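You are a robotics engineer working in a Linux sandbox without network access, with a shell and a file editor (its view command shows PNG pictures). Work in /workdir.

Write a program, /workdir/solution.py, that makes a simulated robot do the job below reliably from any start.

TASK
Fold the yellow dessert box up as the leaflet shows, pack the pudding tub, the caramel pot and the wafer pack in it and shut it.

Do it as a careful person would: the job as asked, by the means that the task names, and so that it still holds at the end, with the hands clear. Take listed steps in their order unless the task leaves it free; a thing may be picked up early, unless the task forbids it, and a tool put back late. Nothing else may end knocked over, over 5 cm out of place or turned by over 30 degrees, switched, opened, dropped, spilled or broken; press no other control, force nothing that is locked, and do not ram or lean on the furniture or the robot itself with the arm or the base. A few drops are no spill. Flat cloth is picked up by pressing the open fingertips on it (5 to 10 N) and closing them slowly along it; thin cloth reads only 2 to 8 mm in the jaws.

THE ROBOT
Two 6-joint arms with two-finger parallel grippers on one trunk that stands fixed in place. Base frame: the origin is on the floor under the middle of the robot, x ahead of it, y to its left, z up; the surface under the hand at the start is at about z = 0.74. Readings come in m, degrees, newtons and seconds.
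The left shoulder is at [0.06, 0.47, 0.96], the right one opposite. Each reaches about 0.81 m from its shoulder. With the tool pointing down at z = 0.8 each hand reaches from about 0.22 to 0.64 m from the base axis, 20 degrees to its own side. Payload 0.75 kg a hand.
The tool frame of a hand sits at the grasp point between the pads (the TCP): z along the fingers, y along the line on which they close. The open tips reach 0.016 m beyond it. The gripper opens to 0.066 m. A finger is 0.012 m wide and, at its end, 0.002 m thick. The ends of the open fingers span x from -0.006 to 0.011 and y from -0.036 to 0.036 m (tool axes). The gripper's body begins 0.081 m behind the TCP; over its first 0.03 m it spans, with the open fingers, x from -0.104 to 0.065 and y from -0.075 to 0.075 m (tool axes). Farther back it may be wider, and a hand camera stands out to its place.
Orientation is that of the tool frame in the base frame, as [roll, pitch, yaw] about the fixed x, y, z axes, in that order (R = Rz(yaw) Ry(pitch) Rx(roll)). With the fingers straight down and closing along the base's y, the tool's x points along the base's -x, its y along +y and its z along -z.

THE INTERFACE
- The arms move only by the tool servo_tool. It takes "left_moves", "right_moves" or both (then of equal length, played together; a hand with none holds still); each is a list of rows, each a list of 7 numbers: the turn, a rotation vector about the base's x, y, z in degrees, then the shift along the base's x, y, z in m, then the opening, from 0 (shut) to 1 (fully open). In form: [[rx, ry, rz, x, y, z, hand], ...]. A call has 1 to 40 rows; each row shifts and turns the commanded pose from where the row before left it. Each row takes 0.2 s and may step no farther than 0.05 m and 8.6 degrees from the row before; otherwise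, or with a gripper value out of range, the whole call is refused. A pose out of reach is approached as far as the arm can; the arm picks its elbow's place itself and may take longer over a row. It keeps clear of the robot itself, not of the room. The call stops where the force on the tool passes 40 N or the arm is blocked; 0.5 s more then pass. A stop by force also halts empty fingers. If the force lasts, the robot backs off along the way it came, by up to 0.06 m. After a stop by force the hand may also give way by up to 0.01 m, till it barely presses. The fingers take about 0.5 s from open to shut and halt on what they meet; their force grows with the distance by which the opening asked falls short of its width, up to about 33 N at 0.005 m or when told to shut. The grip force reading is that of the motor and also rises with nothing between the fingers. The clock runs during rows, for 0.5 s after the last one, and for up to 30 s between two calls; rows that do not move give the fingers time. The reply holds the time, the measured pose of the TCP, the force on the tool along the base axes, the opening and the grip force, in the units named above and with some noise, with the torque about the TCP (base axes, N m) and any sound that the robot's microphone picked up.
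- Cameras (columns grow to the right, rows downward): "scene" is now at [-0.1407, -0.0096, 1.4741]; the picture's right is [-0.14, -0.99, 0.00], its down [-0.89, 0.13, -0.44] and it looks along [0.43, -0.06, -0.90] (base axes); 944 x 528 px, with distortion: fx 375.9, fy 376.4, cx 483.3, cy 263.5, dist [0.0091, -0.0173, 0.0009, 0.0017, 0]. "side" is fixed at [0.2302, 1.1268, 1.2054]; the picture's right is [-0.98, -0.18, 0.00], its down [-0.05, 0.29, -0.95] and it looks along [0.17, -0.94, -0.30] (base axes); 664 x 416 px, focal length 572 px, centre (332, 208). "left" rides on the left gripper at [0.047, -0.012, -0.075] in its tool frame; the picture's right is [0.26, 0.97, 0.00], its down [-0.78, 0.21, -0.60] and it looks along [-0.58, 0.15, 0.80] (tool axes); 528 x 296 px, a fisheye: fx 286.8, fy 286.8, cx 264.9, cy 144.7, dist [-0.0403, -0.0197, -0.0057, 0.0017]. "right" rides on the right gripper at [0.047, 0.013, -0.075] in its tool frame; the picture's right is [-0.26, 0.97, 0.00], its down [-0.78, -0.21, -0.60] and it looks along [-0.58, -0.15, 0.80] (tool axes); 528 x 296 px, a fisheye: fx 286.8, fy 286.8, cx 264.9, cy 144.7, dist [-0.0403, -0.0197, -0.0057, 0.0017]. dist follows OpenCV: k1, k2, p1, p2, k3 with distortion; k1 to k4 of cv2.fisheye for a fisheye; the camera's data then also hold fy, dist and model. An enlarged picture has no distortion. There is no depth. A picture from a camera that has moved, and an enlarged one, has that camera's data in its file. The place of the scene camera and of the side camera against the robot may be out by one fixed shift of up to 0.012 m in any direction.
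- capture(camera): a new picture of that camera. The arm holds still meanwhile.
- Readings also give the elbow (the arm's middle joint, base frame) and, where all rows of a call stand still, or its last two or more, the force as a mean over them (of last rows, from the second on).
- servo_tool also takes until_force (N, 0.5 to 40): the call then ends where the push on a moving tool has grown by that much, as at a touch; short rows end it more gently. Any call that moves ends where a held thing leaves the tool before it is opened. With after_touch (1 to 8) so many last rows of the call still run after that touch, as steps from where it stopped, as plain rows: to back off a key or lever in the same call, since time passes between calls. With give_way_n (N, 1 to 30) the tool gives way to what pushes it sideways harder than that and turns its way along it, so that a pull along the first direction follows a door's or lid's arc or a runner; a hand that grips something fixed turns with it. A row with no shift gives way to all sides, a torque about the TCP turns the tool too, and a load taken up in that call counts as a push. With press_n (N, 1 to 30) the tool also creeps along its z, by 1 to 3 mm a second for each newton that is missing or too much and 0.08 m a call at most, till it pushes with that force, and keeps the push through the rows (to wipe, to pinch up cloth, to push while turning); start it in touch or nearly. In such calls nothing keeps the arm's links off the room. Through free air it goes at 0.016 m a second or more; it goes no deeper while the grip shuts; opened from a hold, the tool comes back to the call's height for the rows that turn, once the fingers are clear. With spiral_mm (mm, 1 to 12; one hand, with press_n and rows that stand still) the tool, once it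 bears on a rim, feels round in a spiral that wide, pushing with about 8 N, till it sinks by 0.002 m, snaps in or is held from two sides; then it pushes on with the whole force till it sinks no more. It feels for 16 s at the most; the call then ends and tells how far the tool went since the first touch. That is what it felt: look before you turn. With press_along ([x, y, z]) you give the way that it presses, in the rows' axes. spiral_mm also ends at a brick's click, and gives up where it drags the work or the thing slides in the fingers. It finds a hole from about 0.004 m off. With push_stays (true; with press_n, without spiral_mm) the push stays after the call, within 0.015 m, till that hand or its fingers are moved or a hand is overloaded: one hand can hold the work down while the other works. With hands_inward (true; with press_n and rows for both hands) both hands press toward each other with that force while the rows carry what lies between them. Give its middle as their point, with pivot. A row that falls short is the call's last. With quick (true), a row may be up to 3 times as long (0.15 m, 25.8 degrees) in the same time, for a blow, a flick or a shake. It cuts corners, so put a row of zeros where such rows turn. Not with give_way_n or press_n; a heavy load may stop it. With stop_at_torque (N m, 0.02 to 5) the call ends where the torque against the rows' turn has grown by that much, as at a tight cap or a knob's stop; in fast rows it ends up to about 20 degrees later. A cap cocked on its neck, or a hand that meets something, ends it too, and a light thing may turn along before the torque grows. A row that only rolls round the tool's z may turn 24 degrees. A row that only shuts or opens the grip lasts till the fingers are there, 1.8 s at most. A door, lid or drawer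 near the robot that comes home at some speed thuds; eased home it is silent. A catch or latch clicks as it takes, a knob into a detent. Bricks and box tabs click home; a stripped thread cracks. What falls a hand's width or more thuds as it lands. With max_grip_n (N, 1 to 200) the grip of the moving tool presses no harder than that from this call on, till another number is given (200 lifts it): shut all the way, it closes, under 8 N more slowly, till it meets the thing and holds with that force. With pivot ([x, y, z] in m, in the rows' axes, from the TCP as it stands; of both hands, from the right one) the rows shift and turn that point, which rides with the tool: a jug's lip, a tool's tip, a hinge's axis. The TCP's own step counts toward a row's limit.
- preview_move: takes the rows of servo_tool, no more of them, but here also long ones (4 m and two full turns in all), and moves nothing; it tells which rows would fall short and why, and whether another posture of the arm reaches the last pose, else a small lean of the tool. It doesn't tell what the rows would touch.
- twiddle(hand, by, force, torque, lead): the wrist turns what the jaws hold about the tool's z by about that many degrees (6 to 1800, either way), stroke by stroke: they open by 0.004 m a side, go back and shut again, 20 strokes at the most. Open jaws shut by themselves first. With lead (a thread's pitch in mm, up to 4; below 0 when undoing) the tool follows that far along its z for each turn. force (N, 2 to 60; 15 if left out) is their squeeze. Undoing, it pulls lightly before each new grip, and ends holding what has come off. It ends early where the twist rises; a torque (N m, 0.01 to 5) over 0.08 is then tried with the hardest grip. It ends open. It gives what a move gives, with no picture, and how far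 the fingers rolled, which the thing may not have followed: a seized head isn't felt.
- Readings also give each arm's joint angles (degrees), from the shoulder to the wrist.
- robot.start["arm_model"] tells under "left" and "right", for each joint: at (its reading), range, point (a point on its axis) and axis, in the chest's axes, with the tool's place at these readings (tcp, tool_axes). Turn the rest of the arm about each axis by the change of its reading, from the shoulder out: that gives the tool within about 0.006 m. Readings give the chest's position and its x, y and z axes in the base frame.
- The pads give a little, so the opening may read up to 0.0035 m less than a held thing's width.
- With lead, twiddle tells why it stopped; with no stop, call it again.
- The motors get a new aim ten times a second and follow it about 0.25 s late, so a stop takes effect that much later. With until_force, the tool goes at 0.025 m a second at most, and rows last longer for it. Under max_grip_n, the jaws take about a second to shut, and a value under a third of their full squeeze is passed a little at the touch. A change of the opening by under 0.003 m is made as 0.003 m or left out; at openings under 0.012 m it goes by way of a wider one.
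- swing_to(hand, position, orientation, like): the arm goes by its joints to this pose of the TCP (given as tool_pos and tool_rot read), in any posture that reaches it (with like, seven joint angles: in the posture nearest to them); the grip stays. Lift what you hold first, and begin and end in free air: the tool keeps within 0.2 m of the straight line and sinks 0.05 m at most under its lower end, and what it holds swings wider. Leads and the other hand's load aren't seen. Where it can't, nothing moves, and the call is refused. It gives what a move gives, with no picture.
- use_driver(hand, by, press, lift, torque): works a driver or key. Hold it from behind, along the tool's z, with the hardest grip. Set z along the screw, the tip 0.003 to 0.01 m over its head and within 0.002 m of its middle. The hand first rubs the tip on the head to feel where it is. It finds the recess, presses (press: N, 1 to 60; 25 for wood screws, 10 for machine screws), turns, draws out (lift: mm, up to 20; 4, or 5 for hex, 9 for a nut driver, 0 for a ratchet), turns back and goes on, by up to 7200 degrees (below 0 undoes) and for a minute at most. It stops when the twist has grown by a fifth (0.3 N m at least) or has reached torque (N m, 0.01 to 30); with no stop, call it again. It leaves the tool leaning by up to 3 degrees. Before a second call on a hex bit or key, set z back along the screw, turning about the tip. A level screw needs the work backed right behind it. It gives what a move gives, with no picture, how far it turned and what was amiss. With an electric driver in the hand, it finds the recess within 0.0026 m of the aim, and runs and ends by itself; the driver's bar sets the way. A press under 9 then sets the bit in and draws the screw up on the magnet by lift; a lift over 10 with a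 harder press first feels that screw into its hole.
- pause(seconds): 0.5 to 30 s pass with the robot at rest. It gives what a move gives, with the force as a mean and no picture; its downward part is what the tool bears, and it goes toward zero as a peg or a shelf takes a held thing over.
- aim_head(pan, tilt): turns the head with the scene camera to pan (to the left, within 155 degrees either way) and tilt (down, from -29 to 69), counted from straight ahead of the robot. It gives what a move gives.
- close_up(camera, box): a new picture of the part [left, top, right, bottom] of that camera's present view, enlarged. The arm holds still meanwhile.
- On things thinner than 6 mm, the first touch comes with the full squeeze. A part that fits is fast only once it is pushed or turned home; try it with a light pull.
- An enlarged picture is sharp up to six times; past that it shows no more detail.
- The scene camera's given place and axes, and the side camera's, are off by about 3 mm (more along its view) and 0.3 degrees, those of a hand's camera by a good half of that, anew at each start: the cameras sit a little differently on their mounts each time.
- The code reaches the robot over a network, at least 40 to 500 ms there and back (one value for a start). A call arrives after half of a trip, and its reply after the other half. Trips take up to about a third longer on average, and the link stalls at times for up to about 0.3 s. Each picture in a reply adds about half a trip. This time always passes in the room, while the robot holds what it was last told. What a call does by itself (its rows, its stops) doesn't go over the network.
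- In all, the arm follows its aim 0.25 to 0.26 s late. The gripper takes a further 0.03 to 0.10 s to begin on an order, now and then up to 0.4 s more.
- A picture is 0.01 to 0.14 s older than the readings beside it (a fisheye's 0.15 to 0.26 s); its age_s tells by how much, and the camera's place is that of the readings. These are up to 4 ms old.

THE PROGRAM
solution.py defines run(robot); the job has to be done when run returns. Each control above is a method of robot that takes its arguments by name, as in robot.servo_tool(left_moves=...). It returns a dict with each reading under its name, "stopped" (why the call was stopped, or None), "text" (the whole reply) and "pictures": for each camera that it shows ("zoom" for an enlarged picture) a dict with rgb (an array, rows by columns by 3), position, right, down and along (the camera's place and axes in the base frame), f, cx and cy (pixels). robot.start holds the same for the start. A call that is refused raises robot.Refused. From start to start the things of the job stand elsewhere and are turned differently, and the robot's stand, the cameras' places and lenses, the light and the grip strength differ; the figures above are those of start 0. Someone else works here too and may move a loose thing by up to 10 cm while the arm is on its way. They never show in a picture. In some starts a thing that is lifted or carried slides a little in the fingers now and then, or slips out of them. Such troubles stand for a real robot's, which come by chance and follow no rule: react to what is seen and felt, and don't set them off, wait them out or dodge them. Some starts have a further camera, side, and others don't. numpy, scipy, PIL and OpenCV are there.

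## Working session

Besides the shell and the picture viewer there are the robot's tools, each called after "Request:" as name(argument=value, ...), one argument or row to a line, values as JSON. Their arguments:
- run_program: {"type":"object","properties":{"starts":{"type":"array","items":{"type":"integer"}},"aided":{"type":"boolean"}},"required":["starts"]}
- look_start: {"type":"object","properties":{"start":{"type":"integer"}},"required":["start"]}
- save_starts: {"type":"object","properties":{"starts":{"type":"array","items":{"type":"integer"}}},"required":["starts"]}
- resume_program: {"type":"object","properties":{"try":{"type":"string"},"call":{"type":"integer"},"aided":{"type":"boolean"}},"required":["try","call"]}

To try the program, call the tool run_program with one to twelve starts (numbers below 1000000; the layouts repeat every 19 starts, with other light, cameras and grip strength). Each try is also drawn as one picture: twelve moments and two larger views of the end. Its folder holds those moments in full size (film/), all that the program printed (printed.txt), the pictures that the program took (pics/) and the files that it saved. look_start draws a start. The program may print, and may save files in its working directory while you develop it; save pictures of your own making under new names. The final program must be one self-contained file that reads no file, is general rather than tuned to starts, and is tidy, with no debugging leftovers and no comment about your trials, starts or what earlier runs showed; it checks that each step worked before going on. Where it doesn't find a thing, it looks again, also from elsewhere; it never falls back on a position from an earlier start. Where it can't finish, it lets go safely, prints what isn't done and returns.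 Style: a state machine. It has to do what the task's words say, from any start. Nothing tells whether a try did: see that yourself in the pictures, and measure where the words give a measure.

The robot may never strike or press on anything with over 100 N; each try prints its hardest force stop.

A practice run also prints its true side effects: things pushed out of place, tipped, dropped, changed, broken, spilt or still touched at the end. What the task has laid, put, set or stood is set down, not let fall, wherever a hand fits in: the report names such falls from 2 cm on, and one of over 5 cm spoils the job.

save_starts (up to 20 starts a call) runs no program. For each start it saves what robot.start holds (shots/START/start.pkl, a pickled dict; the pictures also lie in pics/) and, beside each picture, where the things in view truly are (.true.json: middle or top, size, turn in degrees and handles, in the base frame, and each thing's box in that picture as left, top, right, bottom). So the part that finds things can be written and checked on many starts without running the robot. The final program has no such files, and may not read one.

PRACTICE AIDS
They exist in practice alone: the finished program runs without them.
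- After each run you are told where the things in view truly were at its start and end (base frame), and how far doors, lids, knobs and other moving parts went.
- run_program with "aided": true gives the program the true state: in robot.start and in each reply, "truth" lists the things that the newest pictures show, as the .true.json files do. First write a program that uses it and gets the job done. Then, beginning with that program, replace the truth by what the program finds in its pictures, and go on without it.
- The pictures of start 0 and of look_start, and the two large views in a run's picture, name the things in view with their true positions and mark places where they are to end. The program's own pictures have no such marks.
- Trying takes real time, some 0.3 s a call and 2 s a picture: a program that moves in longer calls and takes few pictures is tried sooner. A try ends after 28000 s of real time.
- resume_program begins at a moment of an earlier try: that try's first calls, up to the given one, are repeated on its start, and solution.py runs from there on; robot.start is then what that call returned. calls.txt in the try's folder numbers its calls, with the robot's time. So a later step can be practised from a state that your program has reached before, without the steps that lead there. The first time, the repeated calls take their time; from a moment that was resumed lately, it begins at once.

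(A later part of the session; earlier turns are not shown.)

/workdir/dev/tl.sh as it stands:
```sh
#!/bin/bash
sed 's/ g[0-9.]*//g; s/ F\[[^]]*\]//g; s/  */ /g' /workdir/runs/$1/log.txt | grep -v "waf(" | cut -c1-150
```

Request:
resume_program(
  try="122_start247",
  call=412,
  aided=true,
)

```text
start 247: the program ran to its end; ended at 1097 s after 66 calls; force stops 0; side effects: none; picture: runs/128_start247/film.png
truly, at the start (base frame, m): yellow dessert box middle [0.397, -0.026, 0.757], turned 180.0 degrees; pudding tub middle [0.434, 0.217, 0.772], turned -55.0 degrees; yellow dessert box inside top [0.397, -0.028, 0.759], turned 180.0 degrees; caramel pot middle [0.306, 0.31, 0.772], turned 4.0 degrees; wafer pack middle [0.524, 0.146, 0.772], turned -74.0 degrees; yellow dessert box back wall middle [0.396, -0.117, 0.757], turned to -0.0 degrees (shut 90.0, open 0.0); yellow dessert box right side middle [0.281, -0.025, 0.757], turned to 0.0 degrees (shut 90.0, open 0.0); yellow dessert box right back ear middle [0.28, -0.115, 0.757], turned to 0.0 degrees (shut 90.0, open 0.0); white prep board middle [0.397, -0.028, 0.748], turned -90.0 degrees; yellow dessert box front wall middle [0.397, 0.065, 0.757], turned to -0.0 degrees (shut 90.0, open 0.0); yellow dessert box lid middle [0.395, -0.202, 0.757], turned to 0.0 degrees (shut 90.0, open 0.0); yellow dessert box right front ear middle [0.282, 0.067, 0.757], turned to -0.0 degrees (shut 90.0, open 0.0); yellow dessert box right lid wing middle [0.29, -0.204, 0.757], turned to 0.0 degrees (shut 90.0, open 0.0); yellow dessert box wall top middle [0.398, 0.092, 0.757], turned to -0.0 degrees (shut 90.0, open 0.0); yellow dessert box left side middle [0.512, -0.027, 0.757],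 turned to 0.0 degrees (shut 90.0, open 0.0); yellow dessert box left back ear middle [0.511, -0.117, 0.757], turned to 0.0 degrees (shut 90.0, open 0.0)
truly, at the end (base frame, m): yellow dessert box middle [0.395, 0.003, 0.757], turned -178.0 degrees; pudding tub middle [0.347, -0.002, 0.775], turned -53.0 degrees; yellow dessert box inside top [0.395, 0.001, 0.759], turned -178.0 degrees; caramel pot middle [0.391, -0.02, 0.775], turned 5.0 degrees; wafer pack middle [0.441, -0.007, 0.775], turned -87.0 degrees; yellow dessert box wall top middle [0.393, 0.066, 0.806], turned to 87.8 degrees (shut 90.0, open 0.0); yellow dessert box right front ear middle [0.331, 0.064, 0.782], turned to 89.6 degrees (shut 90.0, open 0.0); yellow dessert box front wall middle [0.393, 0.07, 0.782], turned to 89.4 degrees (shut 90.0, open 0.0); yellow dessert box right back ear middle [0.333, -0.063, 0.782], turned to 89.5 degrees (shut 90.0, open 0.0); yellow dessert box inner wall middle [0.393, 0.063, 0.782], turned to 91.4 degrees (shut 90.0, open 0.0); yellow dessert box back wall middle [0.398, -0.065, 0.782], turned to 87.6 degrees (shut 90.0, open 0.0); yellow dessert box lid flap middle [0.393, 0.058, 0.78], turned to 84.6 degrees (shut 90.0, open 0.0)
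truly, parts that move: yellow dessert box back wall turns from 90 (shut) to 0 (open) degrees: -0 at the start, -0 to 90.7 on the way, 87.6 at the end; yellow dessert box right side turns from 90 (shut) to 0 (open) degrees: 0 at the start, 0 to 89.8 on the way, 89.8 at the end; yellow dessert box right back ear turns from 90 (shut) to 0 (open) degrees: 0 at the start, 0 to 93.8 on the way, 89.5 at the end; yellow dessert box front wall turns from 90 (shut) to 0 (open) degrees: -0 at the start, -0 to 89.4 on the way, 89.4 at the end; yellow dessert box lid turns from 90 (shut) to 0 (open) degrees: 0 at the start, 0 to 95.1 on the way, 95.1 at the end; yellow dessert box right front ear turns from 90 (shut) to 0 (open) degrees: -0 at the start, -0 to 89.6 on the way, 89.6 at the end; yellow dessert box right lid wing turns from 90 (shut) to 0 (open) degrees: 0 at the start, 0 to 94.7 on the way, 93.2 at the end; yellow dessert box wall top turns from 90 (shut) to 0 (open) degrees: -0 at the start, -0 to 87.8 on the way, 87.8 at the end
The box is folded, packed and shut.
done 478 {}
```

```bash
cd /workdir/dev; ./tl.sh 128_start247
```

```text
[412] pack 0.392 -0.005 -0.5 B=36 L=16/19 Fl=57 Wn=93 Wf=95
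 .420 l@[ 0 59 53] e[ 0 -1 2] box 0.392 -0.005 -1 B34 L19
 .423 l@[ 0 59 53] e[ 0 -1 2] r@[ 0 -59 102] e[ 0 1 -1] box 0.392 -0.003 -1 B83 L39 Fl56
 .425 l@[ 0 59 53] e[ 0 -1 2] r@[ 0 -81 59] e[0 2 1] box 0.392 -0.003 -1 B85 L38 Fl56
 .427 l@[ 0 59 53] e[0 0 2] r@[ 0 -50 55] e[ 0 -3 -4] box 0.393 -0.002 0 B91 L48 Fl56
 .429 l@[ 0 99 78] e[ 2 -2 0] r@[ 0 -50 55] e[ 0 -2 -2] box 0.392 0.003 1 B91 L41 Fl56
[430] shut_lid 0.392 0.005 0.7 B=90 L=40 Fl=57
 .437 l@[ 0 40 142] e[ 2 -1 2] r@[ -1 -60 55] e[0 1 1] box 0.393 0.008 1 B89 L38 Fl65
 .439 l@[ 0 59 113] e[-1 -4 3] r@[ 0 -50 55] e[-2 3 -2] box 0.392 0.008 1 B91 L50 Fl70
 .443 l@[ 0 57 97] e[-2 0 0] r@[ 0 -48 54] e[-1 0 0] box 0.393 0.006 1 B88 L60 Fl80
 .445 l@[ 0 51 86] e[-1 -1 0] r@[ 0 -47 53] e[-1 0 2] box 0.395 0.009 1 B83 L63 Fl105
 .449 l@[ 0 44 79] e[-2 0 -2] r@[ 0 -46 52] e[3 1 3] box 0.397 0.008 1 B86 L61 Fl124
 flap_bend 128
 .454 l@[ 0 44 70] e[-1 1 0] r@[ 0 -44 50] e[ 0 -1 2] box 0.396 0.005 1 B89 L67 Fl127
 .456 l@[ 0 46 59] e[ 0 2 -2] r@[ 0 -42 48] e[ 1 -2 -2] box 0.395 0.004 1 B87 L78 Fl128
 .460 l@[ 0 46 59] e[ 1 3 -2] r@[ 0 -41 46] e[ 2 -1 1] box 0.396 0.006 1 B87 L78 Fl128
 .462 l@[ 0 71 63] e[-1 1 -2] r@[ 0 -40 45] e[ 0 -4 -9] box 0.393 0.003 2 B88 L91 Fl88
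 .464 l@[ 0 71 63] e[-2 1 -1] r@[ 0 -38 41] e[ 2 -7 -4] box 0.395 0.002 2 B91 L92 Fl88
 .466 l@[ 0 71 93] e[ 0 1 -1] r@[ 0 -38 41] e[ 2 -7 -4] box 0.395 0.002 2 B91 L92 Fl88
 .469 l@[ 0 42 49] e[-1 3 -2] r@[ 0 -38 41] e[ 2 -7 -4] box 0.395 0.002 2 B91 L92 Fl88
 .471 l@[ 0 42 49] e[-2 2 -2] r@[ 0 -55 82] e[ 2 -4 -3] box 0.395 0.003 2 B91 L92 Fl88
 .474 l@[ 0 42 61] e[1 1 0] box 0.395 0.003 2 L95 Fl85
 .476 l@[ 0 61 102] e[-2 2 -1] box 0.395 0.003 2 L95 Fl85
[477] shut_lid 0.395 0.004 2.2 B=86 L=92 Fl=82/85
END done 478 169
```

```bash
cd /workdir/dev && ./final.sh && python unused.py; cp ../solution.py final_v11.txt; mkdir -p v11 && cp core.py model.py vision.py eyes.py act.py carry.py job.py v11/; md5sum ../solution.py; awk 'length>140' ../solution.py | head; grep -n "LOG\|truth\|pickle\|open(" ../solution.py
```

```text
  2042  13272 103518 ../solution.py
undefined set()
388e69bf6f1d0c141c9f37e5337f5c9f  ../solution.py
```

Request:
run_program(
  starts=[257,258,259,260,261,262,263,264,265,266,267,268],
)

```text
start 257: the program ran to its end; ended at 1106 s after 494 calls; force stops 0; side effects: none; picture: runs/129_start257/film.png
truly, at the start (base frame, m): yellow dessert box middle [0.432, -0.169, 0.757], turned -179.0 degrees; pudding tub middle [0.414, 0.085, 0.772], turned 38.0 degrees; yellow dessert box inside top [0.432, -0.171, 0.759], turned -179.0 degrees; caramel pot middle [0.585, 0.138, 0.772], turned -140.0 degrees; wafer pack middle [0.466, 0.186, 0.772], turned 133.0 degrees; yellow dessert box right side middle [0.316, -0.171, 0.757], turned to 0.0 degrees (shut 90.0, open 0.0); yellow dessert box right front ear middle [0.315, -0.078, 0.757], turned to -0.0 degrees (shut 90.0, open 0.0); yellow dessert box inner wall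 middle [0.43, -0.024, 0.757], turned to 0.0 degrees (shut 90.0, open 0.0); yellow dessert box right back ear middle [0.317, -0.261, 0.757], turned to 0.0 degrees (shut 90.0, open 0.0); white prep board middle [0.432, -0.171, 0.748], turned -89.0 degrees; yellow dessert box front wall middle [0.431, -0.079, 0.757], turned to -0.0 degrees (shut 90.0, open 0.0); yellow dessert box wall top middle [0.431, -0.051, 0.757], turned to -0.0 degrees (shut 90.0, open 0.0); yellow dessert box back wall middle [0.433, -0.26, 0.757], turned to -0.0 degrees (shut 90.0, open 0.0); yellow dessert box right lid wing middle [0.329, -0.35, 0.757], turned to 0.0 degrees (shut 90.0, open 0.0); yellow dessert box lid middle [0.434, -0.346, 0.757], turned to 0.0 degrees (shut 90.0, open 0.0); yellow dessert box left side middle [0.547, -0.168, 0.757], turned to 0.0 degrees (shut 90.0, open 0.0)
truly, at the end (base frame, m): yellow dessert box middle [0.396, 0.011, 0.757], turned -178.0 degrees; pudding tub middle [0.346, 0.004, 0.775], turned 41.0 degrees; yellow dessert box inside top [0.396, 0.009, 0.759], turned -178.0 degrees; caramel pot middle [0.393, -0.014, 0.775], turned -140.0 degrees; wafer pack middle [0.441, 0.001, 0.775], turned 92.0 degrees; white prep board middle [0.432, -0.171, 0.748], turned -89.0 degrees; yellow dessert box wall top middle [0.394, 0.074, 0.806], turned to 80.1 degrees (shut 90.0, open 0.0); yellow dessert box right front ear middle [0.331, 0.072, 0.782], turned to 89.6 degrees (shut 90.0, open 0.0); yellow dessert box front wall middle [0.394, 0.078, 0.782], turned to 89.5 degrees (shut 90.0, open 0.0); yellow dessert box inner wall middle [0.394, 0.071, 0.783], turned to 98.9 degrees (shut 90.0, open 0.0); yellow dessert box right back ear middle [0.333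, -0.054, 0.782], turned to 90.0 degrees (shut 90.0, open 0.0); yellow dessert box lid flap middle [0.394, 0.066, 0.783], turned to 86.1 degrees (shut 90.0, open 0.0); yellow dessert box back wall middle [0.398, -0.057, 0.782], turned to 87.5 degrees (shut 90.0, open 0.0); yellow dessert box left front ear middle [0.456, 0.076, 0.782], turned to 89.6 degrees (shut 90.0, open 0.0)
truly, parts that move: yellow dessert box right side turns from 90 (shut) to 0 (open) degrees: 0 at the start, 0 to 147.2 on the way, 89.8 at the end; yellow dessert box right front ear turns from 90 (shut) to 0 (open) degrees: -0 at the start, -28.1 to 139.8 on the way, 89.6 at the end; yellow dessert box inner wall turns from 90 (shut) to 0 (open) degrees: 0 at the start, 0 to 109.4 on the way, 98.9 at the end; yellow dessert box right back ear turns from 90 (shut) to 0 (open) degrees: 0 at the start, -28.1 to 171.8 on the way, 90 at the end; yellow dessert box front wall turns from 90 (shut) to 0 (open) degrees: -0 at the start, -0 to 90.8 on the way, 89.5 at the end; yellow dessert box wall top turns from 90 (shut) to 0 (open) degrees: -0 at the start, -0 to 96.6 on the way, 80.1 at the end; yellow dessert box back wall turns from 90 (shut) to 0 (open) degrees: -0 at the start, -3.5 to 90.7 on the way, 87.5 at the end; yellow dessert box right lid wing turns from 90 (shut) to 0 (open) degrees: 0 at the start, -0.2 to 172 on the way, 91.8 at the end
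The box is folded, packed and shut.

start 258: the program ran to its end; ended at 1099 s after 496 calls; force stops 0; side effects: none; picture: runs/129_start258/film.png
truly, at the start (base frame, m): yellow dessert box middle [0.4, -0.128, 0.757], turned 180.0 degrees; pudding tub middle [0.362, 0.103, 0.772], turned 132.0 degrees; yellow dessert box inside top [0.4, -0.13, 0.759], turned 180.0 degrees; caramel pot middle [0.455, 0.245, 0.772], turned 68.0 degrees; wafer pack middle [0.348, 0.205, 0.772], turned 177.0 degrees; yellow dessert box right side middle [0.284, -0.128, 0.757], turned to 0.0 degrees (shut 90.0, open 0.0); yellow dessert box right front ear middle [0.284, -0.036, 0.757], turned to -0.0 degrees (shut 90.0, open 0.0); yellow dessert box right back ear middle [0.285, -0.219, 0.757], turned to 0.0 degrees (shut 90.0, open 0.0); yellow dessert box front wall middle [0.4, -0.038, 0.757], turned to -0.0 degrees (shut 90.0, open 0.0); yellow dessert box wall top middle [0.4, -0.01, 0.757], turned to -0.0 degrees (shut 90.0, open 0.0); white prep board middle [0.4, -0.13, 0.748], turned -90.0 degrees; yellow dessert box inner wall middle [0.4, 0.017, 0.757], turned to 0.0 degrees (shut 90.0, open 0.0); yellow dessert box back wall middle [0.4, -0.219, 0.757], turned to -0.0 degrees (shut 90.0, open 0.0); yellow dessert box right lid wing middle [0.295, -0.307, 0.757], turned to 0.0 degrees (shut 90.0, open 0.0); yellow dessert box lid middle [0.4, -0.305, 0.757], turned to 0.0 degrees (shut 90.0, open 0.0); yellow dessert box left side middle [0.516, -0.128, 0.757], turned to 0.0 degrees (shut 90.0, open 0.0)
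truly, at the end (base frame, m): yellow dessert box middle [0.395, 0.002, 0.757], turned -178.0 degrees; pudding tub middle [0.346, -0.001, 0.775], turned 135.0 degrees; yellow dessert box inside top [0.395, 0.0, 0.759], turned -178.0 degrees; caramel pot middle [0.396, -0.022, 0.775], turned 70.0 degrees; wafer pack middle [0.443, -0.006, 0.775], turned -87.0 degrees; white prep board middle [0.4, -0.129, 0.748], turned -90.0 degrees; yellow dessert box wall top middle [0.393, 0.066, 0.806], turned to 80.4 degrees (shut 90.0, open 0.0); yellow dessert box right front ear middle [0.331, 0.063, 0.782], turned to 89.6 degrees (shut 90.0, open 0.0); yellow dessert box front wall middle [0.393, 0.069, 0.782], turned to 89.5 degrees (shut 90.0, open 0.0); yellow dessert box inner wall middle [0.393, 0.062, 0.783], turned to 98.6 degrees (shut 90.0, open 0.0); yellow dessert box right back ear middle [0.333, -0.064, 0.782], turned to 89.4 degrees (shut 90.0, open 0.0); yellow dessert box lid flap middle [0.393, 0.057, 0.784], turned to 86.3 degrees (shut 90.0, open 0.0); yellow dessert box back wall middle [0.397, -0.066, 0.782], turned to 87.4 degrees (shut 90.0, open 0.0); yellow dessert box left front ear middle [0.455, 0.067, 0.782], turned to 89.6 degrees (shut 90.0, open 0.0)
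truly, parts that move: yellow dessert box right side turns from 90 (shut) to 0 (open) degrees: 0 at the start, 0 to 146.2 on the way, 89.8 at the end; yellow dessert box right front ear turns from 90 (shut) to 0 (open) degrees: -0 at the start, -26.3 to 140.2 on the way, 89.6 at the end; yellow dessert box right back ear turns from 90 (shut) to 0 (open) degrees: 0 at the start, -26.3 to 169.9 on the way, 89.4 at the end; yellow dessert box front wall turns from 90 (shut) to 0 (open) degrees: -0 at the start, -0 to 91.1 on the way, 89.5 at the end; yellow dessert box wall top turns from 90 (shut) to 0 (open) degrees: -0 at the start, -0 to 96.6 on the way, 80.4 at the end; yellow dessert box inner wall turns from 90 (shut) to 0 (open) degrees: 0 at the start, 0 to 109.5 on the way, 98.6 at the end; yellow dessert box back wall turns from 90 (shut) to 0 (open) degrees: -0 at the start, -2.2 to 90.7 on the way, 87.4 at the end; yellow dessert box right lid wing turns from 90 (shut) to 0 (open) degrees: 0 at the start, -0.2 to 172 on the way, 92.4 at the end
pack: the caramel pot is no longer where it was
The box is folded, packed and shut.

start 259: the program ran to its end; ended at 1233 s after 502 calls; force stops 0; side effects: none; picture: runs/129_start259/film.png
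truly, at the start (base frame, m): yellow dessert box middle [0.441, -0.172, 0.757], turned -179.0 degrees; pudding tub middle [0.348, 0.203, 0.772], turned -140.0 degrees; yellow dessert box inside top [0.441, -0.174, 0.759], turned -179.0 degrees; caramel pot middle [0.367, 0.082, 0.772], turned -20.0 degrees; wafer pack middle [0.286, 0.111, 0.772], turned 85.0 degrees; yellow dessert box right side middle [0.325, -0.174, 0.757], turned to 0.0 degrees (shut 90.0, open 0.0); yellow dessert box right front ear middle [0.324, -0.081, 0.757], turned to -0.0 degrees (shut 90.0, open 0.0); yellow dessert box right back ear middle [0.327, -0.264, 0.757], turned to 0.0 degrees (shut 90.0, open 0.0); yellow dessert box front wall middle [0.44, -0.081, 0.757], turned to -0.0 degrees (shut 90.0, open 0.0); white prep board middle [0.441, -0.174, 0.748], turned -89.0 degrees; yellow dessert box wall top middle [0.439, -0.054, 0.757], turned to -0.0 degrees (shut 90.0, open 0.0); yellow dessert box inner wall middle [0.439, -0.027, 0.757], turned to 0.0 degrees (shut 90.0, open 0.0); yellow dessert box back wall middle [0.443, -0.263, 0.757], turned to -0.0 degrees (shut 90.0, open 0.0); yellow dessert box right lid wing middle [0.339, -0.353, 0.757], turned to 0.0 degrees (shut 90.0, open 0.0); yellow dessert box left side middle [0.557, -0.17, 0.757], turned to 0.0 degrees (shut 90.0, open 0.0); yellow dessert box left front ear middle [0.555, -0.078, 0.757], turned to -0.0 degrees (shut 90.0, open 0.0)
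truly, at the end (base frame, m): yellow dessert box middle [0.391, 0.004, 0.757], turned -177.0 degrees; pudding tub middle [0.339, 0.0, 0.775], turned -136.0 degrees; yellow dessert box inside top [0.391, 0.002, 0.759], turned -177.0 degrees; caramel pot middle [0.393, -0.022, 0.775], turned -17.0 degrees; wafer pack middle [0.435, -0.005, 0.775], turned 97.0 degrees; white prep board middle [0.441, -0.173, 0.748], turned -89.0 degrees; yellow dessert box wall top middle [0.388, 0.067, 0.806], turned to 80.0 degrees (shut 90.0, open 0.0); yellow dessert box right front ear middle [0.325, 0.064, 0.782], turned to 89.6 degrees (shut 90.0, open 0.0); yellow dessert box front wall middle [0.388, 0.071, 0.782], turned to 89.5 degrees (shut 90.0, open 0.0); yellow dessert box right back ear middle [0.329, -0.062, 0.782], turned to 90.2 degrees (shut 90.0, open 0.0); yellow dessert box inner wall middle [0.388, 0.064, 0.783], turned to 99.0 degrees (shut 90.0, open 0.0); yellow dessert box back wall middle [0.394, -0.064, 0.782], turned to 87.5 degrees (shut 90.0, open 0.0); yellow dessert box lid flap middle [0.388, 0.059, 0.783], turned to 86.0 degrees (shut 90.0, open 0.0); yellow dessert box left front ear middle [0.45, 0.07, 0.782], turned to 89.6 degrees (shut 90.0, open 0.0)
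truly, parts that move: yellow dessert box right side turns from 90 (shut) to 0 (open) degrees: 0 at the start, 0 to 147 on the way, 89.7 at the end; yellow dessert box right front ear turns from 90 (shut) to 0 (open) degrees: -0 at the start, -27.9 to 137.9 on the way, 89.6 at the end; yellow dessert box right back ear turns from 90 (shut) to 0 (open) degrees: 0 at the start, -27.9 to 171.9 on the way, 90.2 at the end; yellow dessert box front wall turns from 90 (shut) to 0 (open) degrees: -0 at the start, -0.1 to 91 on the way, 89.5 at the end; yellow dessert box wall top turns from 90 (shut) to 0 (open) degrees: -0 at the start, -0 to 96.4 on the way, 80 at the end; yellow dessert box inner wall turns from 90 (shut) to 0 (open) degrees: 0 at the start, 0 to 110.2 on the way, 99 at the end; yellow dessert box back wall turns from 90 (shut) to 0 (open) degrees: -0 at the start, -1.7 to 90.7 on the way, 87.5 at the end; yellow dessert box right lid wing turns from 90 (shut) to 0 (open) degrees: 0 at the start, -0.2 to 171.6 on the way, 92.5 at the end
pack: the wafer pack is no longer where it was
The box is folded, packed and shut.

start 260: the program ran to its end; ended at 1267 s after 492 calls; force stops 0; side effects: none; picture: runs/129_start260/film.png
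truly, at the start (base frame, m): yellow dessert box middle [0.45, -0.278, 0.757], turned 180.0 degrees; pudding tub middle [0.402, 0.113, 0.772], turned -178.0 degrees; yellow dessert box inside top [0.45, -0.28, 0.759], turned 180.0 degrees; caramel pot middle [0.507, 0.073, 0.772], turned -94.0 degrees; wafer pack middle [0.548, 0.0, 0.772], turned -50.0 degrees; yellow dessert box back wall middle [0.45, -0.369, 0.757], turned to -0.0 degrees (shut 90.0, open 0.0); white prep board middle [0.45, -0.28, 0.748], turned -90.0 degrees; yellow dessert box right side middle [0.334, -0.278, 0.757], turned to 0.0 degrees (shut 90.0, open 0.0); yellow dessert box left side middle [0.566, -0.278, 0.757], turned to 0.0 degrees (shut 90.0, open 0.0); yellow dessert box front wall middle [0.45, -0.188, 0.757], turned to -0.0 degrees (shut 90.0, open 0.0); yellow dessert box right back ear middle [0.335, -0.369, 0.757], turned to 0.0 degrees (shut 90.0, open 0.0); yellow dessert box left back ear middle [0.565, -0.369, 0.757], turned to 0.0 degrees (shut 90.0, open 0.0); yellow dessert box lid middle [0.45, -0.455, 0.757], turned to 0.0 degrees (shut 90.0, open 0.0); yellow dessert box wall top middle [0.45, -0.16, 0.757], turned to -0.0 degrees (shut 90.0, open 0.0); yellow dessert box right front ear middle [0.334, -0.186, 0.757], turned to -0.0 degrees (shut 90.0, open 0.0); yellow dessert box left front ear middle [0.566, -0.186, 0.757], turned to -0.0 degrees (shut 90.0, open 0.0)
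truly, at the end (base frame, m): yellow dessert box middle [0.381, 0.007, 0.757], turned -178.0 degrees; pudding tub middle [0.332, 0.004, 0.775], turned -176.0 degrees; yellow dessert box inside top [0.381, 0.005, 0.759], turned -178.0 degrees; caramel pot middle [0.382, -0.014, 0.775], turned -91.0 degrees; wafer pack middle [0.428, 0.0, 0.775], turned -88.0 degrees; white prep board middle [0.45, -0.279, 0.748], turned -90.0 degrees; yellow dessert box wall top middle [0.378, 0.07, 0.806], turned to 80.1 degrees (shut 90.0, open 0.0); yellow dessert box right front ear middle [0.316, 0.068, 0.782], turned to 89.6 degrees (shut 90.0, open 0.0); yellow dessert box front wall middle [0.378, 0.074, 0.782], turned to 89.5 degrees (shut 90.0, open 0.0); yellow dessert box inner wall middle [0.379, 0.066, 0.783], turned to 98.9 degrees (shut 90.0, open 0.0); yellow dessert box right back ear middle [0.318, -0.059, 0.782], turned to 90.3 degrees (shut 90.0, open 0.0); yellow dessert box back wall middle [0.383, -0.061, 0.782], turned to 87.6 degrees (shut 90.0, open 0.0); yellow dessert box lid flap middle [0.379, 0.062, 0.781], turned to 85.3 degrees (shut 90.0, open 0.0); yellow dessert box left front ear middle [0.441, 0.072, 0.782], turned to 89.6 degrees (shut 90.0, open 0.0)
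truly, parts that move: yellow dessert box back wall turns from 90 (shut) to 0 (open) degrees: -0 at the start, -3.4 to 90.7 on the way, 87.6 at the end; yellow dessert box right side turns from 90 (shut) to 0 (open) degrees: 0 at the start, -0.4 to 146.7 on the way, 89.8 at the end; yellow dessert box left side turns from 90 (shut) to 0 (open) degrees: 0 at the start, 0 to 145.2 on the way, 89.8 at the end; yellow dessert box front wall turns from 90 (shut) to 0 (open) degrees: -0 at the start, -0 to 91 on the way, 89.5 at the end; yellow dessert box right back ear turns from 90 (shut) to 0 (open) degrees: 0 at the start, -27.6 to 168.6 on the way, 90.3 at the end; yellow dessert box left back ear turns from 90 (shut) to 0 (open) degrees: 0 at the start, -22.8 to 172 on the way, 94 at the end; yellow dessert box lid turns from 90 (shut) to 0 (open) degrees: 0 at the start, -0.3 to 94.5 on the way, 94.5 at the end; yellow dessert box wall top turns from 90 (shut) to 0 (open) degrees: -0 at the start, -0 to 96.3 on the way, 80.1 at the end
The box is folded, packed and shut.

start 261: the program ran to its end; ended at 1129 s after 498 calls; force stops 0; side effects: none; picture: runs/129_start261/film.png
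truly, at the start (base frame, m): yellow dessert box middle [0.387, -0.207, 0.757], turned -178.0 degrees; pudding tub middle [0.462, 0.164, 0.772], turned -69.0 degrees; yellow dessert box inside top [0.387, -0.209, 0.759], turned -178.0 degrees; caramel pot middle [0.346, 0.167, 0.772], turned 179.0 degrees; wafer pack middle [0.324, 0.101, 0.772], turned -174.0 degrees; yellow dessert box back wall middle [0.39, -0.298, 0.757], turned to -0.0 degrees (shut 90.0, open 0.0); white prep board middle [0.387, -0.209, 0.748], turned -88.0 degrees; yellow dessert box left side middle [0.503, -0.204, 0.757], turned to 0.0 degrees (shut 90.0, open 0.0); yellow dessert box left back ear middle [0.505, -0.294, 0.757], turned to 0.0 degrees (shut 90.0, open 0.0); yellow dessert box front wall middle [0.385, -0.116, 0.757], turned to -0.0 degrees (shut 90.0, open 0.0); yellow dessert box lid middle [0.392, -0.383, 0.757], turned to 0.0 degrees (shut 90.0, open 0.0); yellow dessert box right side middle [0.272, -0.21, 0.757], turned to 0.0 degrees (shut 90.0, open 0.0); yellow dessert box right back ear middle [0.274, -0.301, 0.757], turned to 0.0 degrees (shut 90.0, open 0.0); yellow dessert box left lid wing middle [0.497, -0.383, 0.757], turned to 0.0 degrees (shut 90.0, open 0.0); yellow dessert box wall top middle [0.384, -0.089, 0.757], turned to -0.0 degrees (shut 90.0, open 0.0); yellow dessert box left front ear middle [0.5, -0.111, 0.757], turned to -0.0 degrees (shut 90.0, open 0.0)
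truly, at the end (base frame, m): yellow dessert box middle [0.39, 0.003, 0.757], turned -180.0 degrees; pudding tub middle [0.342, 0.001, 0.775], turned -68.0 degrees; yellow dessert box inside top [0.39, 0.001, 0.759], turned -180.0 degrees; caramel pot middle [0.387, -0.019, 0.775], turned 179.0 degrees; wafer pack middle [0.438, -0.006, 0.775], turned -88.0 degrees; white prep board middle [0.387, -0.208, 0.748], turned -88.0 degrees; yellow dessert box wall top middle [0.39, 0.067, 0.806], turned to 88.4 degrees (shut 90.0, open 0.0); yellow dessert box right front ear middle [0.327, 0.066, 0.782], turned to 89.6 degrees (shut 90.0, open 0.0); yellow dessert box front wall middle [0.39, 0.07, 0.782], turned to 89.4 degrees (shut 90.0, open 0.0); yellow dessert box right back ear middle [0.326, -0.061, 0.782], turned to 90.0 degrees (shut 90.0, open 0.0); yellow dessert box back wall middle [0.391, -0.065, 0.782], turned to 87.5 degrees (shut 90.0, open 0.0); yellow dessert box inner wall middle [0.39, 0.063, 0.782], turned to 90.7 degrees (shut 90.0, open 0.0); yellow dessert box lid flap middle [0.39, 0.058, 0.782], turned to 85.6 degrees (shut 90.0, open 0.0); yellow dessert box left front ear middle [0.452, 0.067, 0.782], turned to 89.6 degrees (shut 90.0, open 0.0); yellow dessert box left back ear middle [0.455, -0.06, 0.782], turned to 89.9 degrees (shut 90.0, open 0.0)
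truly, parts that move: yellow dessert box back wall turns from 90 (shut) to 0 (open) degrees: -0 at the start, -3.4 to 90.7 on the way, 87.5 at the end; yellow dessert box left side turns from 90 (shut) to 0 (open) degrees: 0 at the start, -0.1 to 144 on the way, 89.7 at the end; yellow dessert box left back ear turns from 90 (shut) to 0 (open) degrees: 0 at the start, -20 to 172 on the way, 89.9 at the end; yellow dessert box front wall turns from 90 (shut) to 0 (open) degrees: -0 at the start, -0 to 90.8 on the way, 89.4 at the end; yellow dessert box lid turns from 90 (shut) to 0 (open) degrees: 0 at the start, -0.3 to 94.1 on the way, 94.1 at the end; yellow dessert box right side turns from 90 (shut) to 0 (open) degrees: 0 at the start, 0 to 146.9 on the way, 89.8 at the end; yellow dessert box right back ear turns from 90 (shut) to 0 (open) degrees: 0 at the start, -27.9 to 172 on the way, 90 at the end; yellow dessert box left lid wing turns from 90 (shut) to 0 (open) degrees: 0 at the start, 0 to 172 on the way, 91.8 at the end
The box is folded, packed and shut.

start 262: the program ran to its end; ended at 1010 s after 428 calls; force stops 0; side effects: none; picture: runs/129_start262/film.png
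truly, at the start (base frame, m): yellow dessert box middle [0.443, 0.005, 0.757], turned -180.0 degrees; pudding tub middle [0.447, 0.232, 0.772], turned 92.0 degrees; yellow dessert box inside top [0.443, 0.004, 0.759], turned -180.0 degrees; caramel pot middle [0.326, 0.236, 0.772], turned 46.0 degrees; wafer pack middle [0.515, 0.339, 0.772], turned 1.0 degrees; yellow dessert box right side middle [0.327, 0.004, 0.757], turned to 0.0 degrees (shut 90.0, open 0.0); yellow dessert box right back ear middle [0.328, -0.086, 0.757], turned to 0.0 degrees (shut 90.0, open 0.0); yellow dessert box right front ear middle [0.326, 0.097, 0.757], turned to -0.0 degrees (shut 90.0, open 0.0); white prep board middle [0.443, 0.004, 0.748], turned -90.0 degrees; yellow dessert box back wall middle [0.443, -0.085, 0.757], turned to -0.0 degrees (shut 90.0, open 0.0); yellow dessert box front wall middle [0.442, 0.096, 0.757], turned to -0.0 degrees (shut 90.0, open 0.0); yellow dessert box wall top middle [0.442, 0.123, 0.757], turned to -0.0 degrees (shut 90.0, open 0.0); yellow dessert box inner wall middle [0.442, 0.15, 0.757], turned to 0.0 degrees (shut 90.0, open 0.0); yellow dessert box right lid wing middle [0.339, -0.175, 0.757], turned to 0.0 degrees (shut 90.0, open 0.0); yellow dessert box lid middle [0.444, -0.171, 0.757], turned to 0.0 degrees (shut 90.0, open 0.0); yellow dessert box left side middle [0.558, 0.006, 0.757], turned to 0.0 degrees (shut 90.0, open 0.0)
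truly, at the end (base frame, m): yellow dessert box middle [0.397, 0.005, 0.757], turned -179.0 degrees; pudding tub middle [0.347, -0.001, 0.775], turned 93.0 degrees; yellow dessert box inside top [0.397, 0.003, 0.759], turned -179.0 degrees; caramel pot middle [0.396, -0.021, 0.775], turned 47.0 degrees; wafer pack middle [0.442, -0.007, 0.775], turned 92.0 degrees; yellow dessert box wall top middle [0.396, 0.068, 0.806], turned to 89.4 degrees (shut 90.0, open 0.0); yellow dessert box right front ear middle [0.333, 0.067, 0.782], turned to 89.6 degrees (shut 90.0, open 0.0); yellow dessert box front wall middle [0.396, 0.072, 0.782], turned to 89.4 degrees (shut 90.0, open 0.0); yellow dessert box right back ear middle [0.333, -0.059, 0.782], turned to 90.0 degrees (shut 90.0, open 0.0); yellow dessert box inner wall middle [0.396, 0.064, 0.782], turned to 89.7 degrees (shut 90.0, open 0.0); yellow dessert box back wall middle [0.397, -0.063, 0.782], turned to 87.5 degrees (shut 90.0, open 0.0); yellow dessert box lid flap middle [0.396, 0.06, 0.784], turned to 86.3 degrees (shut 90.0, open 0.0); yellow dessert box left front ear middle [0.458, 0.069, 0.782], turned to 89.6 degrees (shut 90.0, open 0.0); yellow dessert box left back ear middle [0.462, -0.058, 0.782], turned to 90.0 degrees (shut 90.0, open 0.0)
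truly, parts that move: yellow dessert box right side turns from 90 (shut) to 0 (open) degrees: 0 at the start, 0 to 147.5 on the way, 89.7 at the end; yellow dessert box right back ear turns from 90 (shut) to 0 (open) degrees: 0 at the start, -28.9 to 172 on the way, 90 at the end; yellow dessert box right front ear turns from 90 (shut) to 0 (open) degrees: -0 at the start, -29 to 143.6 on the way, 89.6 at the end; yellow dessert box back wall turns from 90 (shut) to 0 (open) degrees: -0 at the start, -3.4 to 90.7 on the way, 87.5 at the end; yellow dessert box front wall turns from 90 (shut) to 0 (open) degrees: -0 at the start, -0 to 91 on the way, 89.4 at the end; yellow dessert box wall top turns from 90 (shut) to 0 (open) degrees: -0 at the start, -0 to 96.5 on the way, 89.4 at the end; yellow dessert box inner wall turns from 90 (shut) to 0 (open) degrees: 0 at the start, 0 to 109.7 on the way, 89.7 at the end; yellow dessert box right lid wing turns from 90 (shut) to 0 (open) degrees: 0 at the start, 0 to 172 on the way, 92.4 at the end
The box is folded, packed and shut.

start 263: the program ran to its end; ended at 1116 s after 504 calls; force stops 0; side effects: none; picture: runs/129_start263/film.png
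truly, at the start (base frame, m): yellow dessert box middle [0.441, -0.11, 0.757], turned 180.0 degrees; pudding tub middle [0.354, 0.209, 0.772], turned 73.0 degrees; yellow dessert box inside top [0.441, -0.112, 0.759], turned 180.0 degrees; caramel pot middle [0.569, 0.117, 0.772], turned -13.0 degrees; wafer pack middle [0.552, 0.214, 0.772], turned 165.0 degrees; yellow dessert box right side middle [0.325, -0.109, 0.757], turned to 0.0 degrees (shut 90.0, open 0.0); yellow dessert box right back ear middle [0.325, -0.2, 0.757], turned to 0.0 degrees (shut 90.0, open 0.0); yellow dessert box right front ear middle [0.326, -0.017, 0.757], turned to -0.0 degrees (shut 90.0, open 0.0); white prep board middle [0.441, -0.112, 0.748], turned -90.0 degrees; yellow dessert box front wall middle [0.441, -0.019, 0.757], turned to -0.0 degrees (shut 90.0, open 0.0); yellow dessert box back wall middle [0.441, -0.201, 0.757], turned to -0.0 degrees (shut 90.0, open 0.0); yellow dessert box wall top middle [0.441, 0.008, 0.757], turned to -0.0 degrees (shut 90.0, open 0.0); yellow dessert box right lid wing middle [0.335, -0.289, 0.757], turned to 0.0 degrees (shut 90.0, open 0.0); yellow dessert box inner wall middle [0.442, 0.035, 0.757], turned to 0.0 degrees (shut 90.0, open 0.0); yellow dessert box lid middle [0.44, -0.286, 0.757], turned to 0.0 degrees (shut 90.0, open 0.0); yellow dessert box left side middle [0.557, -0.11, 0.757], turned to 0.0 degrees (shut 90.0, open 0.0)
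truly, at the end (base frame, m): yellow dessert box middle [0.386, 0.004, 0.757], turned -180.0 degrees; pudding tub middle [0.337, -0.001, 0.775], turned 72.0 degrees; yellow dessert box inside top [0.386, 0.002, 0.759], turned -180.0 degrees; caramel pot middle [0.388, -0.027, 0.775], turned -14.0 degrees; wafer pack middle [0.432, -0.007, 0.775], turned 94.0 degrees; white prep board middle [0.441, -0.111, 0.748], turned -90.0 degrees; yellow dessert box wall top middle [0.385, 0.068, 0.806], turned to 82.7 degrees (shut 90.0, open 0.0); yellow dessert box right front ear middle [0.323, 0.067, 0.782], turned to 89.6 degrees (shut 90.0, open 0.0); yellow dessert box front wall middle [0.385, 0.071, 0.782], turned to 89.4 degrees (shut 90.0, open 0.0); yellow dessert box right back ear middle [0.322, -0.06, 0.782], turned to 90.0 degrees (shut 90.0, open 0.0); yellow dessert box back wall middle [0.387, -0.063, 0.782], turned to 87.6 degrees (shut 90.0, open 0.0); yellow dessert box inner wall middle [0.385, 0.064, 0.783], turned to 96.4 degrees (shut 90.0, open 0.0); yellow dessert box lid flap middle [0.386, 0.059, 0.78], turned to 84.5 degrees (shut 90.0, open 0.0); yellow dessert box left front ear middle [0.448, 0.068, 0.782], turned to 89.6 degrees (shut 90.0, open 0.0); yellow dessert box left back ear middle [0.451, -0.059, 0.782], turned to 90.0 degrees (shut 90.0, open 0.0)
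truly, parts that move: yellow dessert box right side turns from 90 (shut) to 0 (open) degrees: 0 at the start, -0.1 to 145.6 on the way, 89.7 at the end; yellow dessert box right back ear turns from 90 (shut) to 0 (open) degrees: 0 at the start, -24.6 to 172 on the way, 90 at the end; yellow dessert box right front ear turns from 90 (shut) to 0 (open) degrees: -0 at the start, -24.7 to 142.1 on the way, 89.6 at the end; yellow dessert box front wall turns from 90 (shut) to 0 (open) degrees: -0 at the start, -0 to 90.9 on the way, 89.4 at the end; yellow dessert box back wall turns from 90 (shut) to 0 (open) degrees: -0 at the start, -3.4 to 90.7 on the way, 87.6 at the end; yellow dessert box wall top turns from 90 (shut) to 0 (open) degrees: -0 at the start, -0 to 96.8 on the way, 82.7 at the end; yellow dessert box right lid wing turns from 90 (shut) to 0 (open) degrees: 0 at the start, 0 to 172 on the way, 91.7 at the end; yellow dessert box inner wall turns from 90 (shut) to 0 (open) degrees: 0 at the start, 0 to 110.2 on the way, 96.4 at the end
pack: the wafer pack is no longer where it was
The box is folded, packed and shut.

start 264: the program ran to its end; ended at 1374 s after 527 calls; force stops 0; side effects: none; picture: runs/129_start264/film.png
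truly, at the start (base frame, m): yellow dessert box middle [0.442, -0.246, 0.757], turned 179.0 degrees; pudding tub middle [0.315, -0.075, 0.772], turned 85.0 degrees; yellow dessert box inside top [0.442, -0.248, 0.759], turned 179.0 degrees; caramel pot middle [0.389, 0.128, 0.772], turned 145.0 degrees; wafer pack middle [0.468, 0.138, 0.772], turned -125.0 degrees; yellow dessert box inner wall middle [0.444, -0.101, 0.757], turned to 0.0 degrees (shut 90.0, open 0.0); yellow dessert box right front ear middle [0.328, -0.152, 0.757], turned to -0.0 degrees (shut 90.0, open 0.0); yellow dessert box wall top middle [0.444, -0.128, 0.757], turned to -0.0 degrees (shut 90.0, open 0.0); yellow dessert box right side middle [0.327, -0.245, 0.757], turned to 0.0 degrees (shut 90.0, open 0.0); yellow dessert box front wall middle [0.443, -0.155, 0.757], turned to -0.0 degrees (shut 90.0, open 0.0); yellow dessert box right back ear middle [0.326, -0.335, 0.757], turned to 0.0 degrees (shut 90.0, open 0.0); white prep board middle [0.442, -0.248, 0.748], turned -91.0 degrees; yellow dessert box back wall middle [0.441, -0.337, 0.757], turned to -0.0 degrees (shut 90.0, open 0.0); yellow dessert box right lid wing middle [0.335, -0.424, 0.757], turned to 0.0 degrees (shut 90.0, open 0.0); yellow dessert box left front ear middle [0.559, -0.155, 0.757], turned to -0.0 degrees (shut 90.0, open 0.0); yellow dessert box lid middle [0.44, -0.422, 0.757], turned to 0.0 degrees (shut 90.0, open 0.0)
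truly, at the end (base frame, m): yellow dessert box middle [0.397, 0.007, 0.757], turned -179.0 degrees; pudding tub middle [0.346, 0.0, 0.775], turned 56.0 degrees; yellow dessert box inside top [0.397, 0.006, 0.759], turned -179.0 degrees; caramel pot middle [0.397, -0.019, 0.775], turned 147.0 degrees; wafer pack middle [0.443, -0.006, 0.775], turned -88.0 degrees; white prep board middle [0.442, -0.247, 0.748], turned -91.0 degrees; yellow dessert box wall top middle [0.396, 0.071, 0.806], turned to 88.0 degrees (shut 90.0, open 0.0); yellow dessert box right front ear middle [0.334, 0.07, 0.782], turned to 89.6 degrees (shut 90.0, open 0.0); yellow dessert box front wall middle [0.396, 0.074, 0.782], turned to 89.4 degrees (shut 90.0, open 0.0); yellow dessert box inner wall middle [0.396, 0.067, 0.782], turned to 91.1 degrees (shut 90.0, open 0.0); yellow dessert box right back ear middle [0.334, -0.057, 0.782], turned to 90.2 degrees (shut 90.0, open 0.0); yellow dessert box lid flap middle [0.397, 0.063, 0.781], turned to 85.2 degrees (shut 90.0, open 0.0); yellow dessert box back wall middle [0.399, -0.06, 0.782], turned to 87.6 degrees (shut 90.0, open 0.0); yellow dessert box left front ear middle [0.459, 0.072, 0.782], turned to 89.6 degrees (shut 90.0, open 0.0)
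truly, parts that move: yellow dessert box inner wall turns from 90 (shut) to 0 (open) degrees: 0 at the start, 0 to 109.9 on the way, 91.1 at the end; yellow dessert box right front ear turns from 90 (shut) to 0 (open) degrees: -0 at the start, -27.6 to 141.2 on the way, 89.6 at the end; yellow dessert box wall top turns from 90 (shut) to 0 (open) degrees: -0 at the start, -0 to 96.4 on the way, 88 at the end; yellow dessert box right side turns from 90 (shut) to 0 (open) degrees: 0 at the start, 0 to 146.6 on the way, 89.8 at the end; yellow dessert box front wall turns from 90 (shut) to 0 (open) degrees: -0 at the start, -0 to 91 on the way, 89.4 at the end; yellow dessert box right back ear turns from 90 (shut) to 0 (open) degrees: 0 at the start, -27.6 to 170 on the way, 90.2 at the end; yellow dessert box back wall turns from 90 (shut) to 0 (open) degrees: -0 at the start, -3.4 to 90.7 on the way, 87.6 at the end; yellow dessert box right lid wing turns from 90 (shut) to 0 (open) degrees: 0 at the start, -0.3 to 172 on the way, 93.8 at the end
The box is folded, packed and shut.

start 265: the program ran to its end; ended at 1138 s after 513 calls; force stops 0; side effects: none; picture: runs/129_start265/film.png
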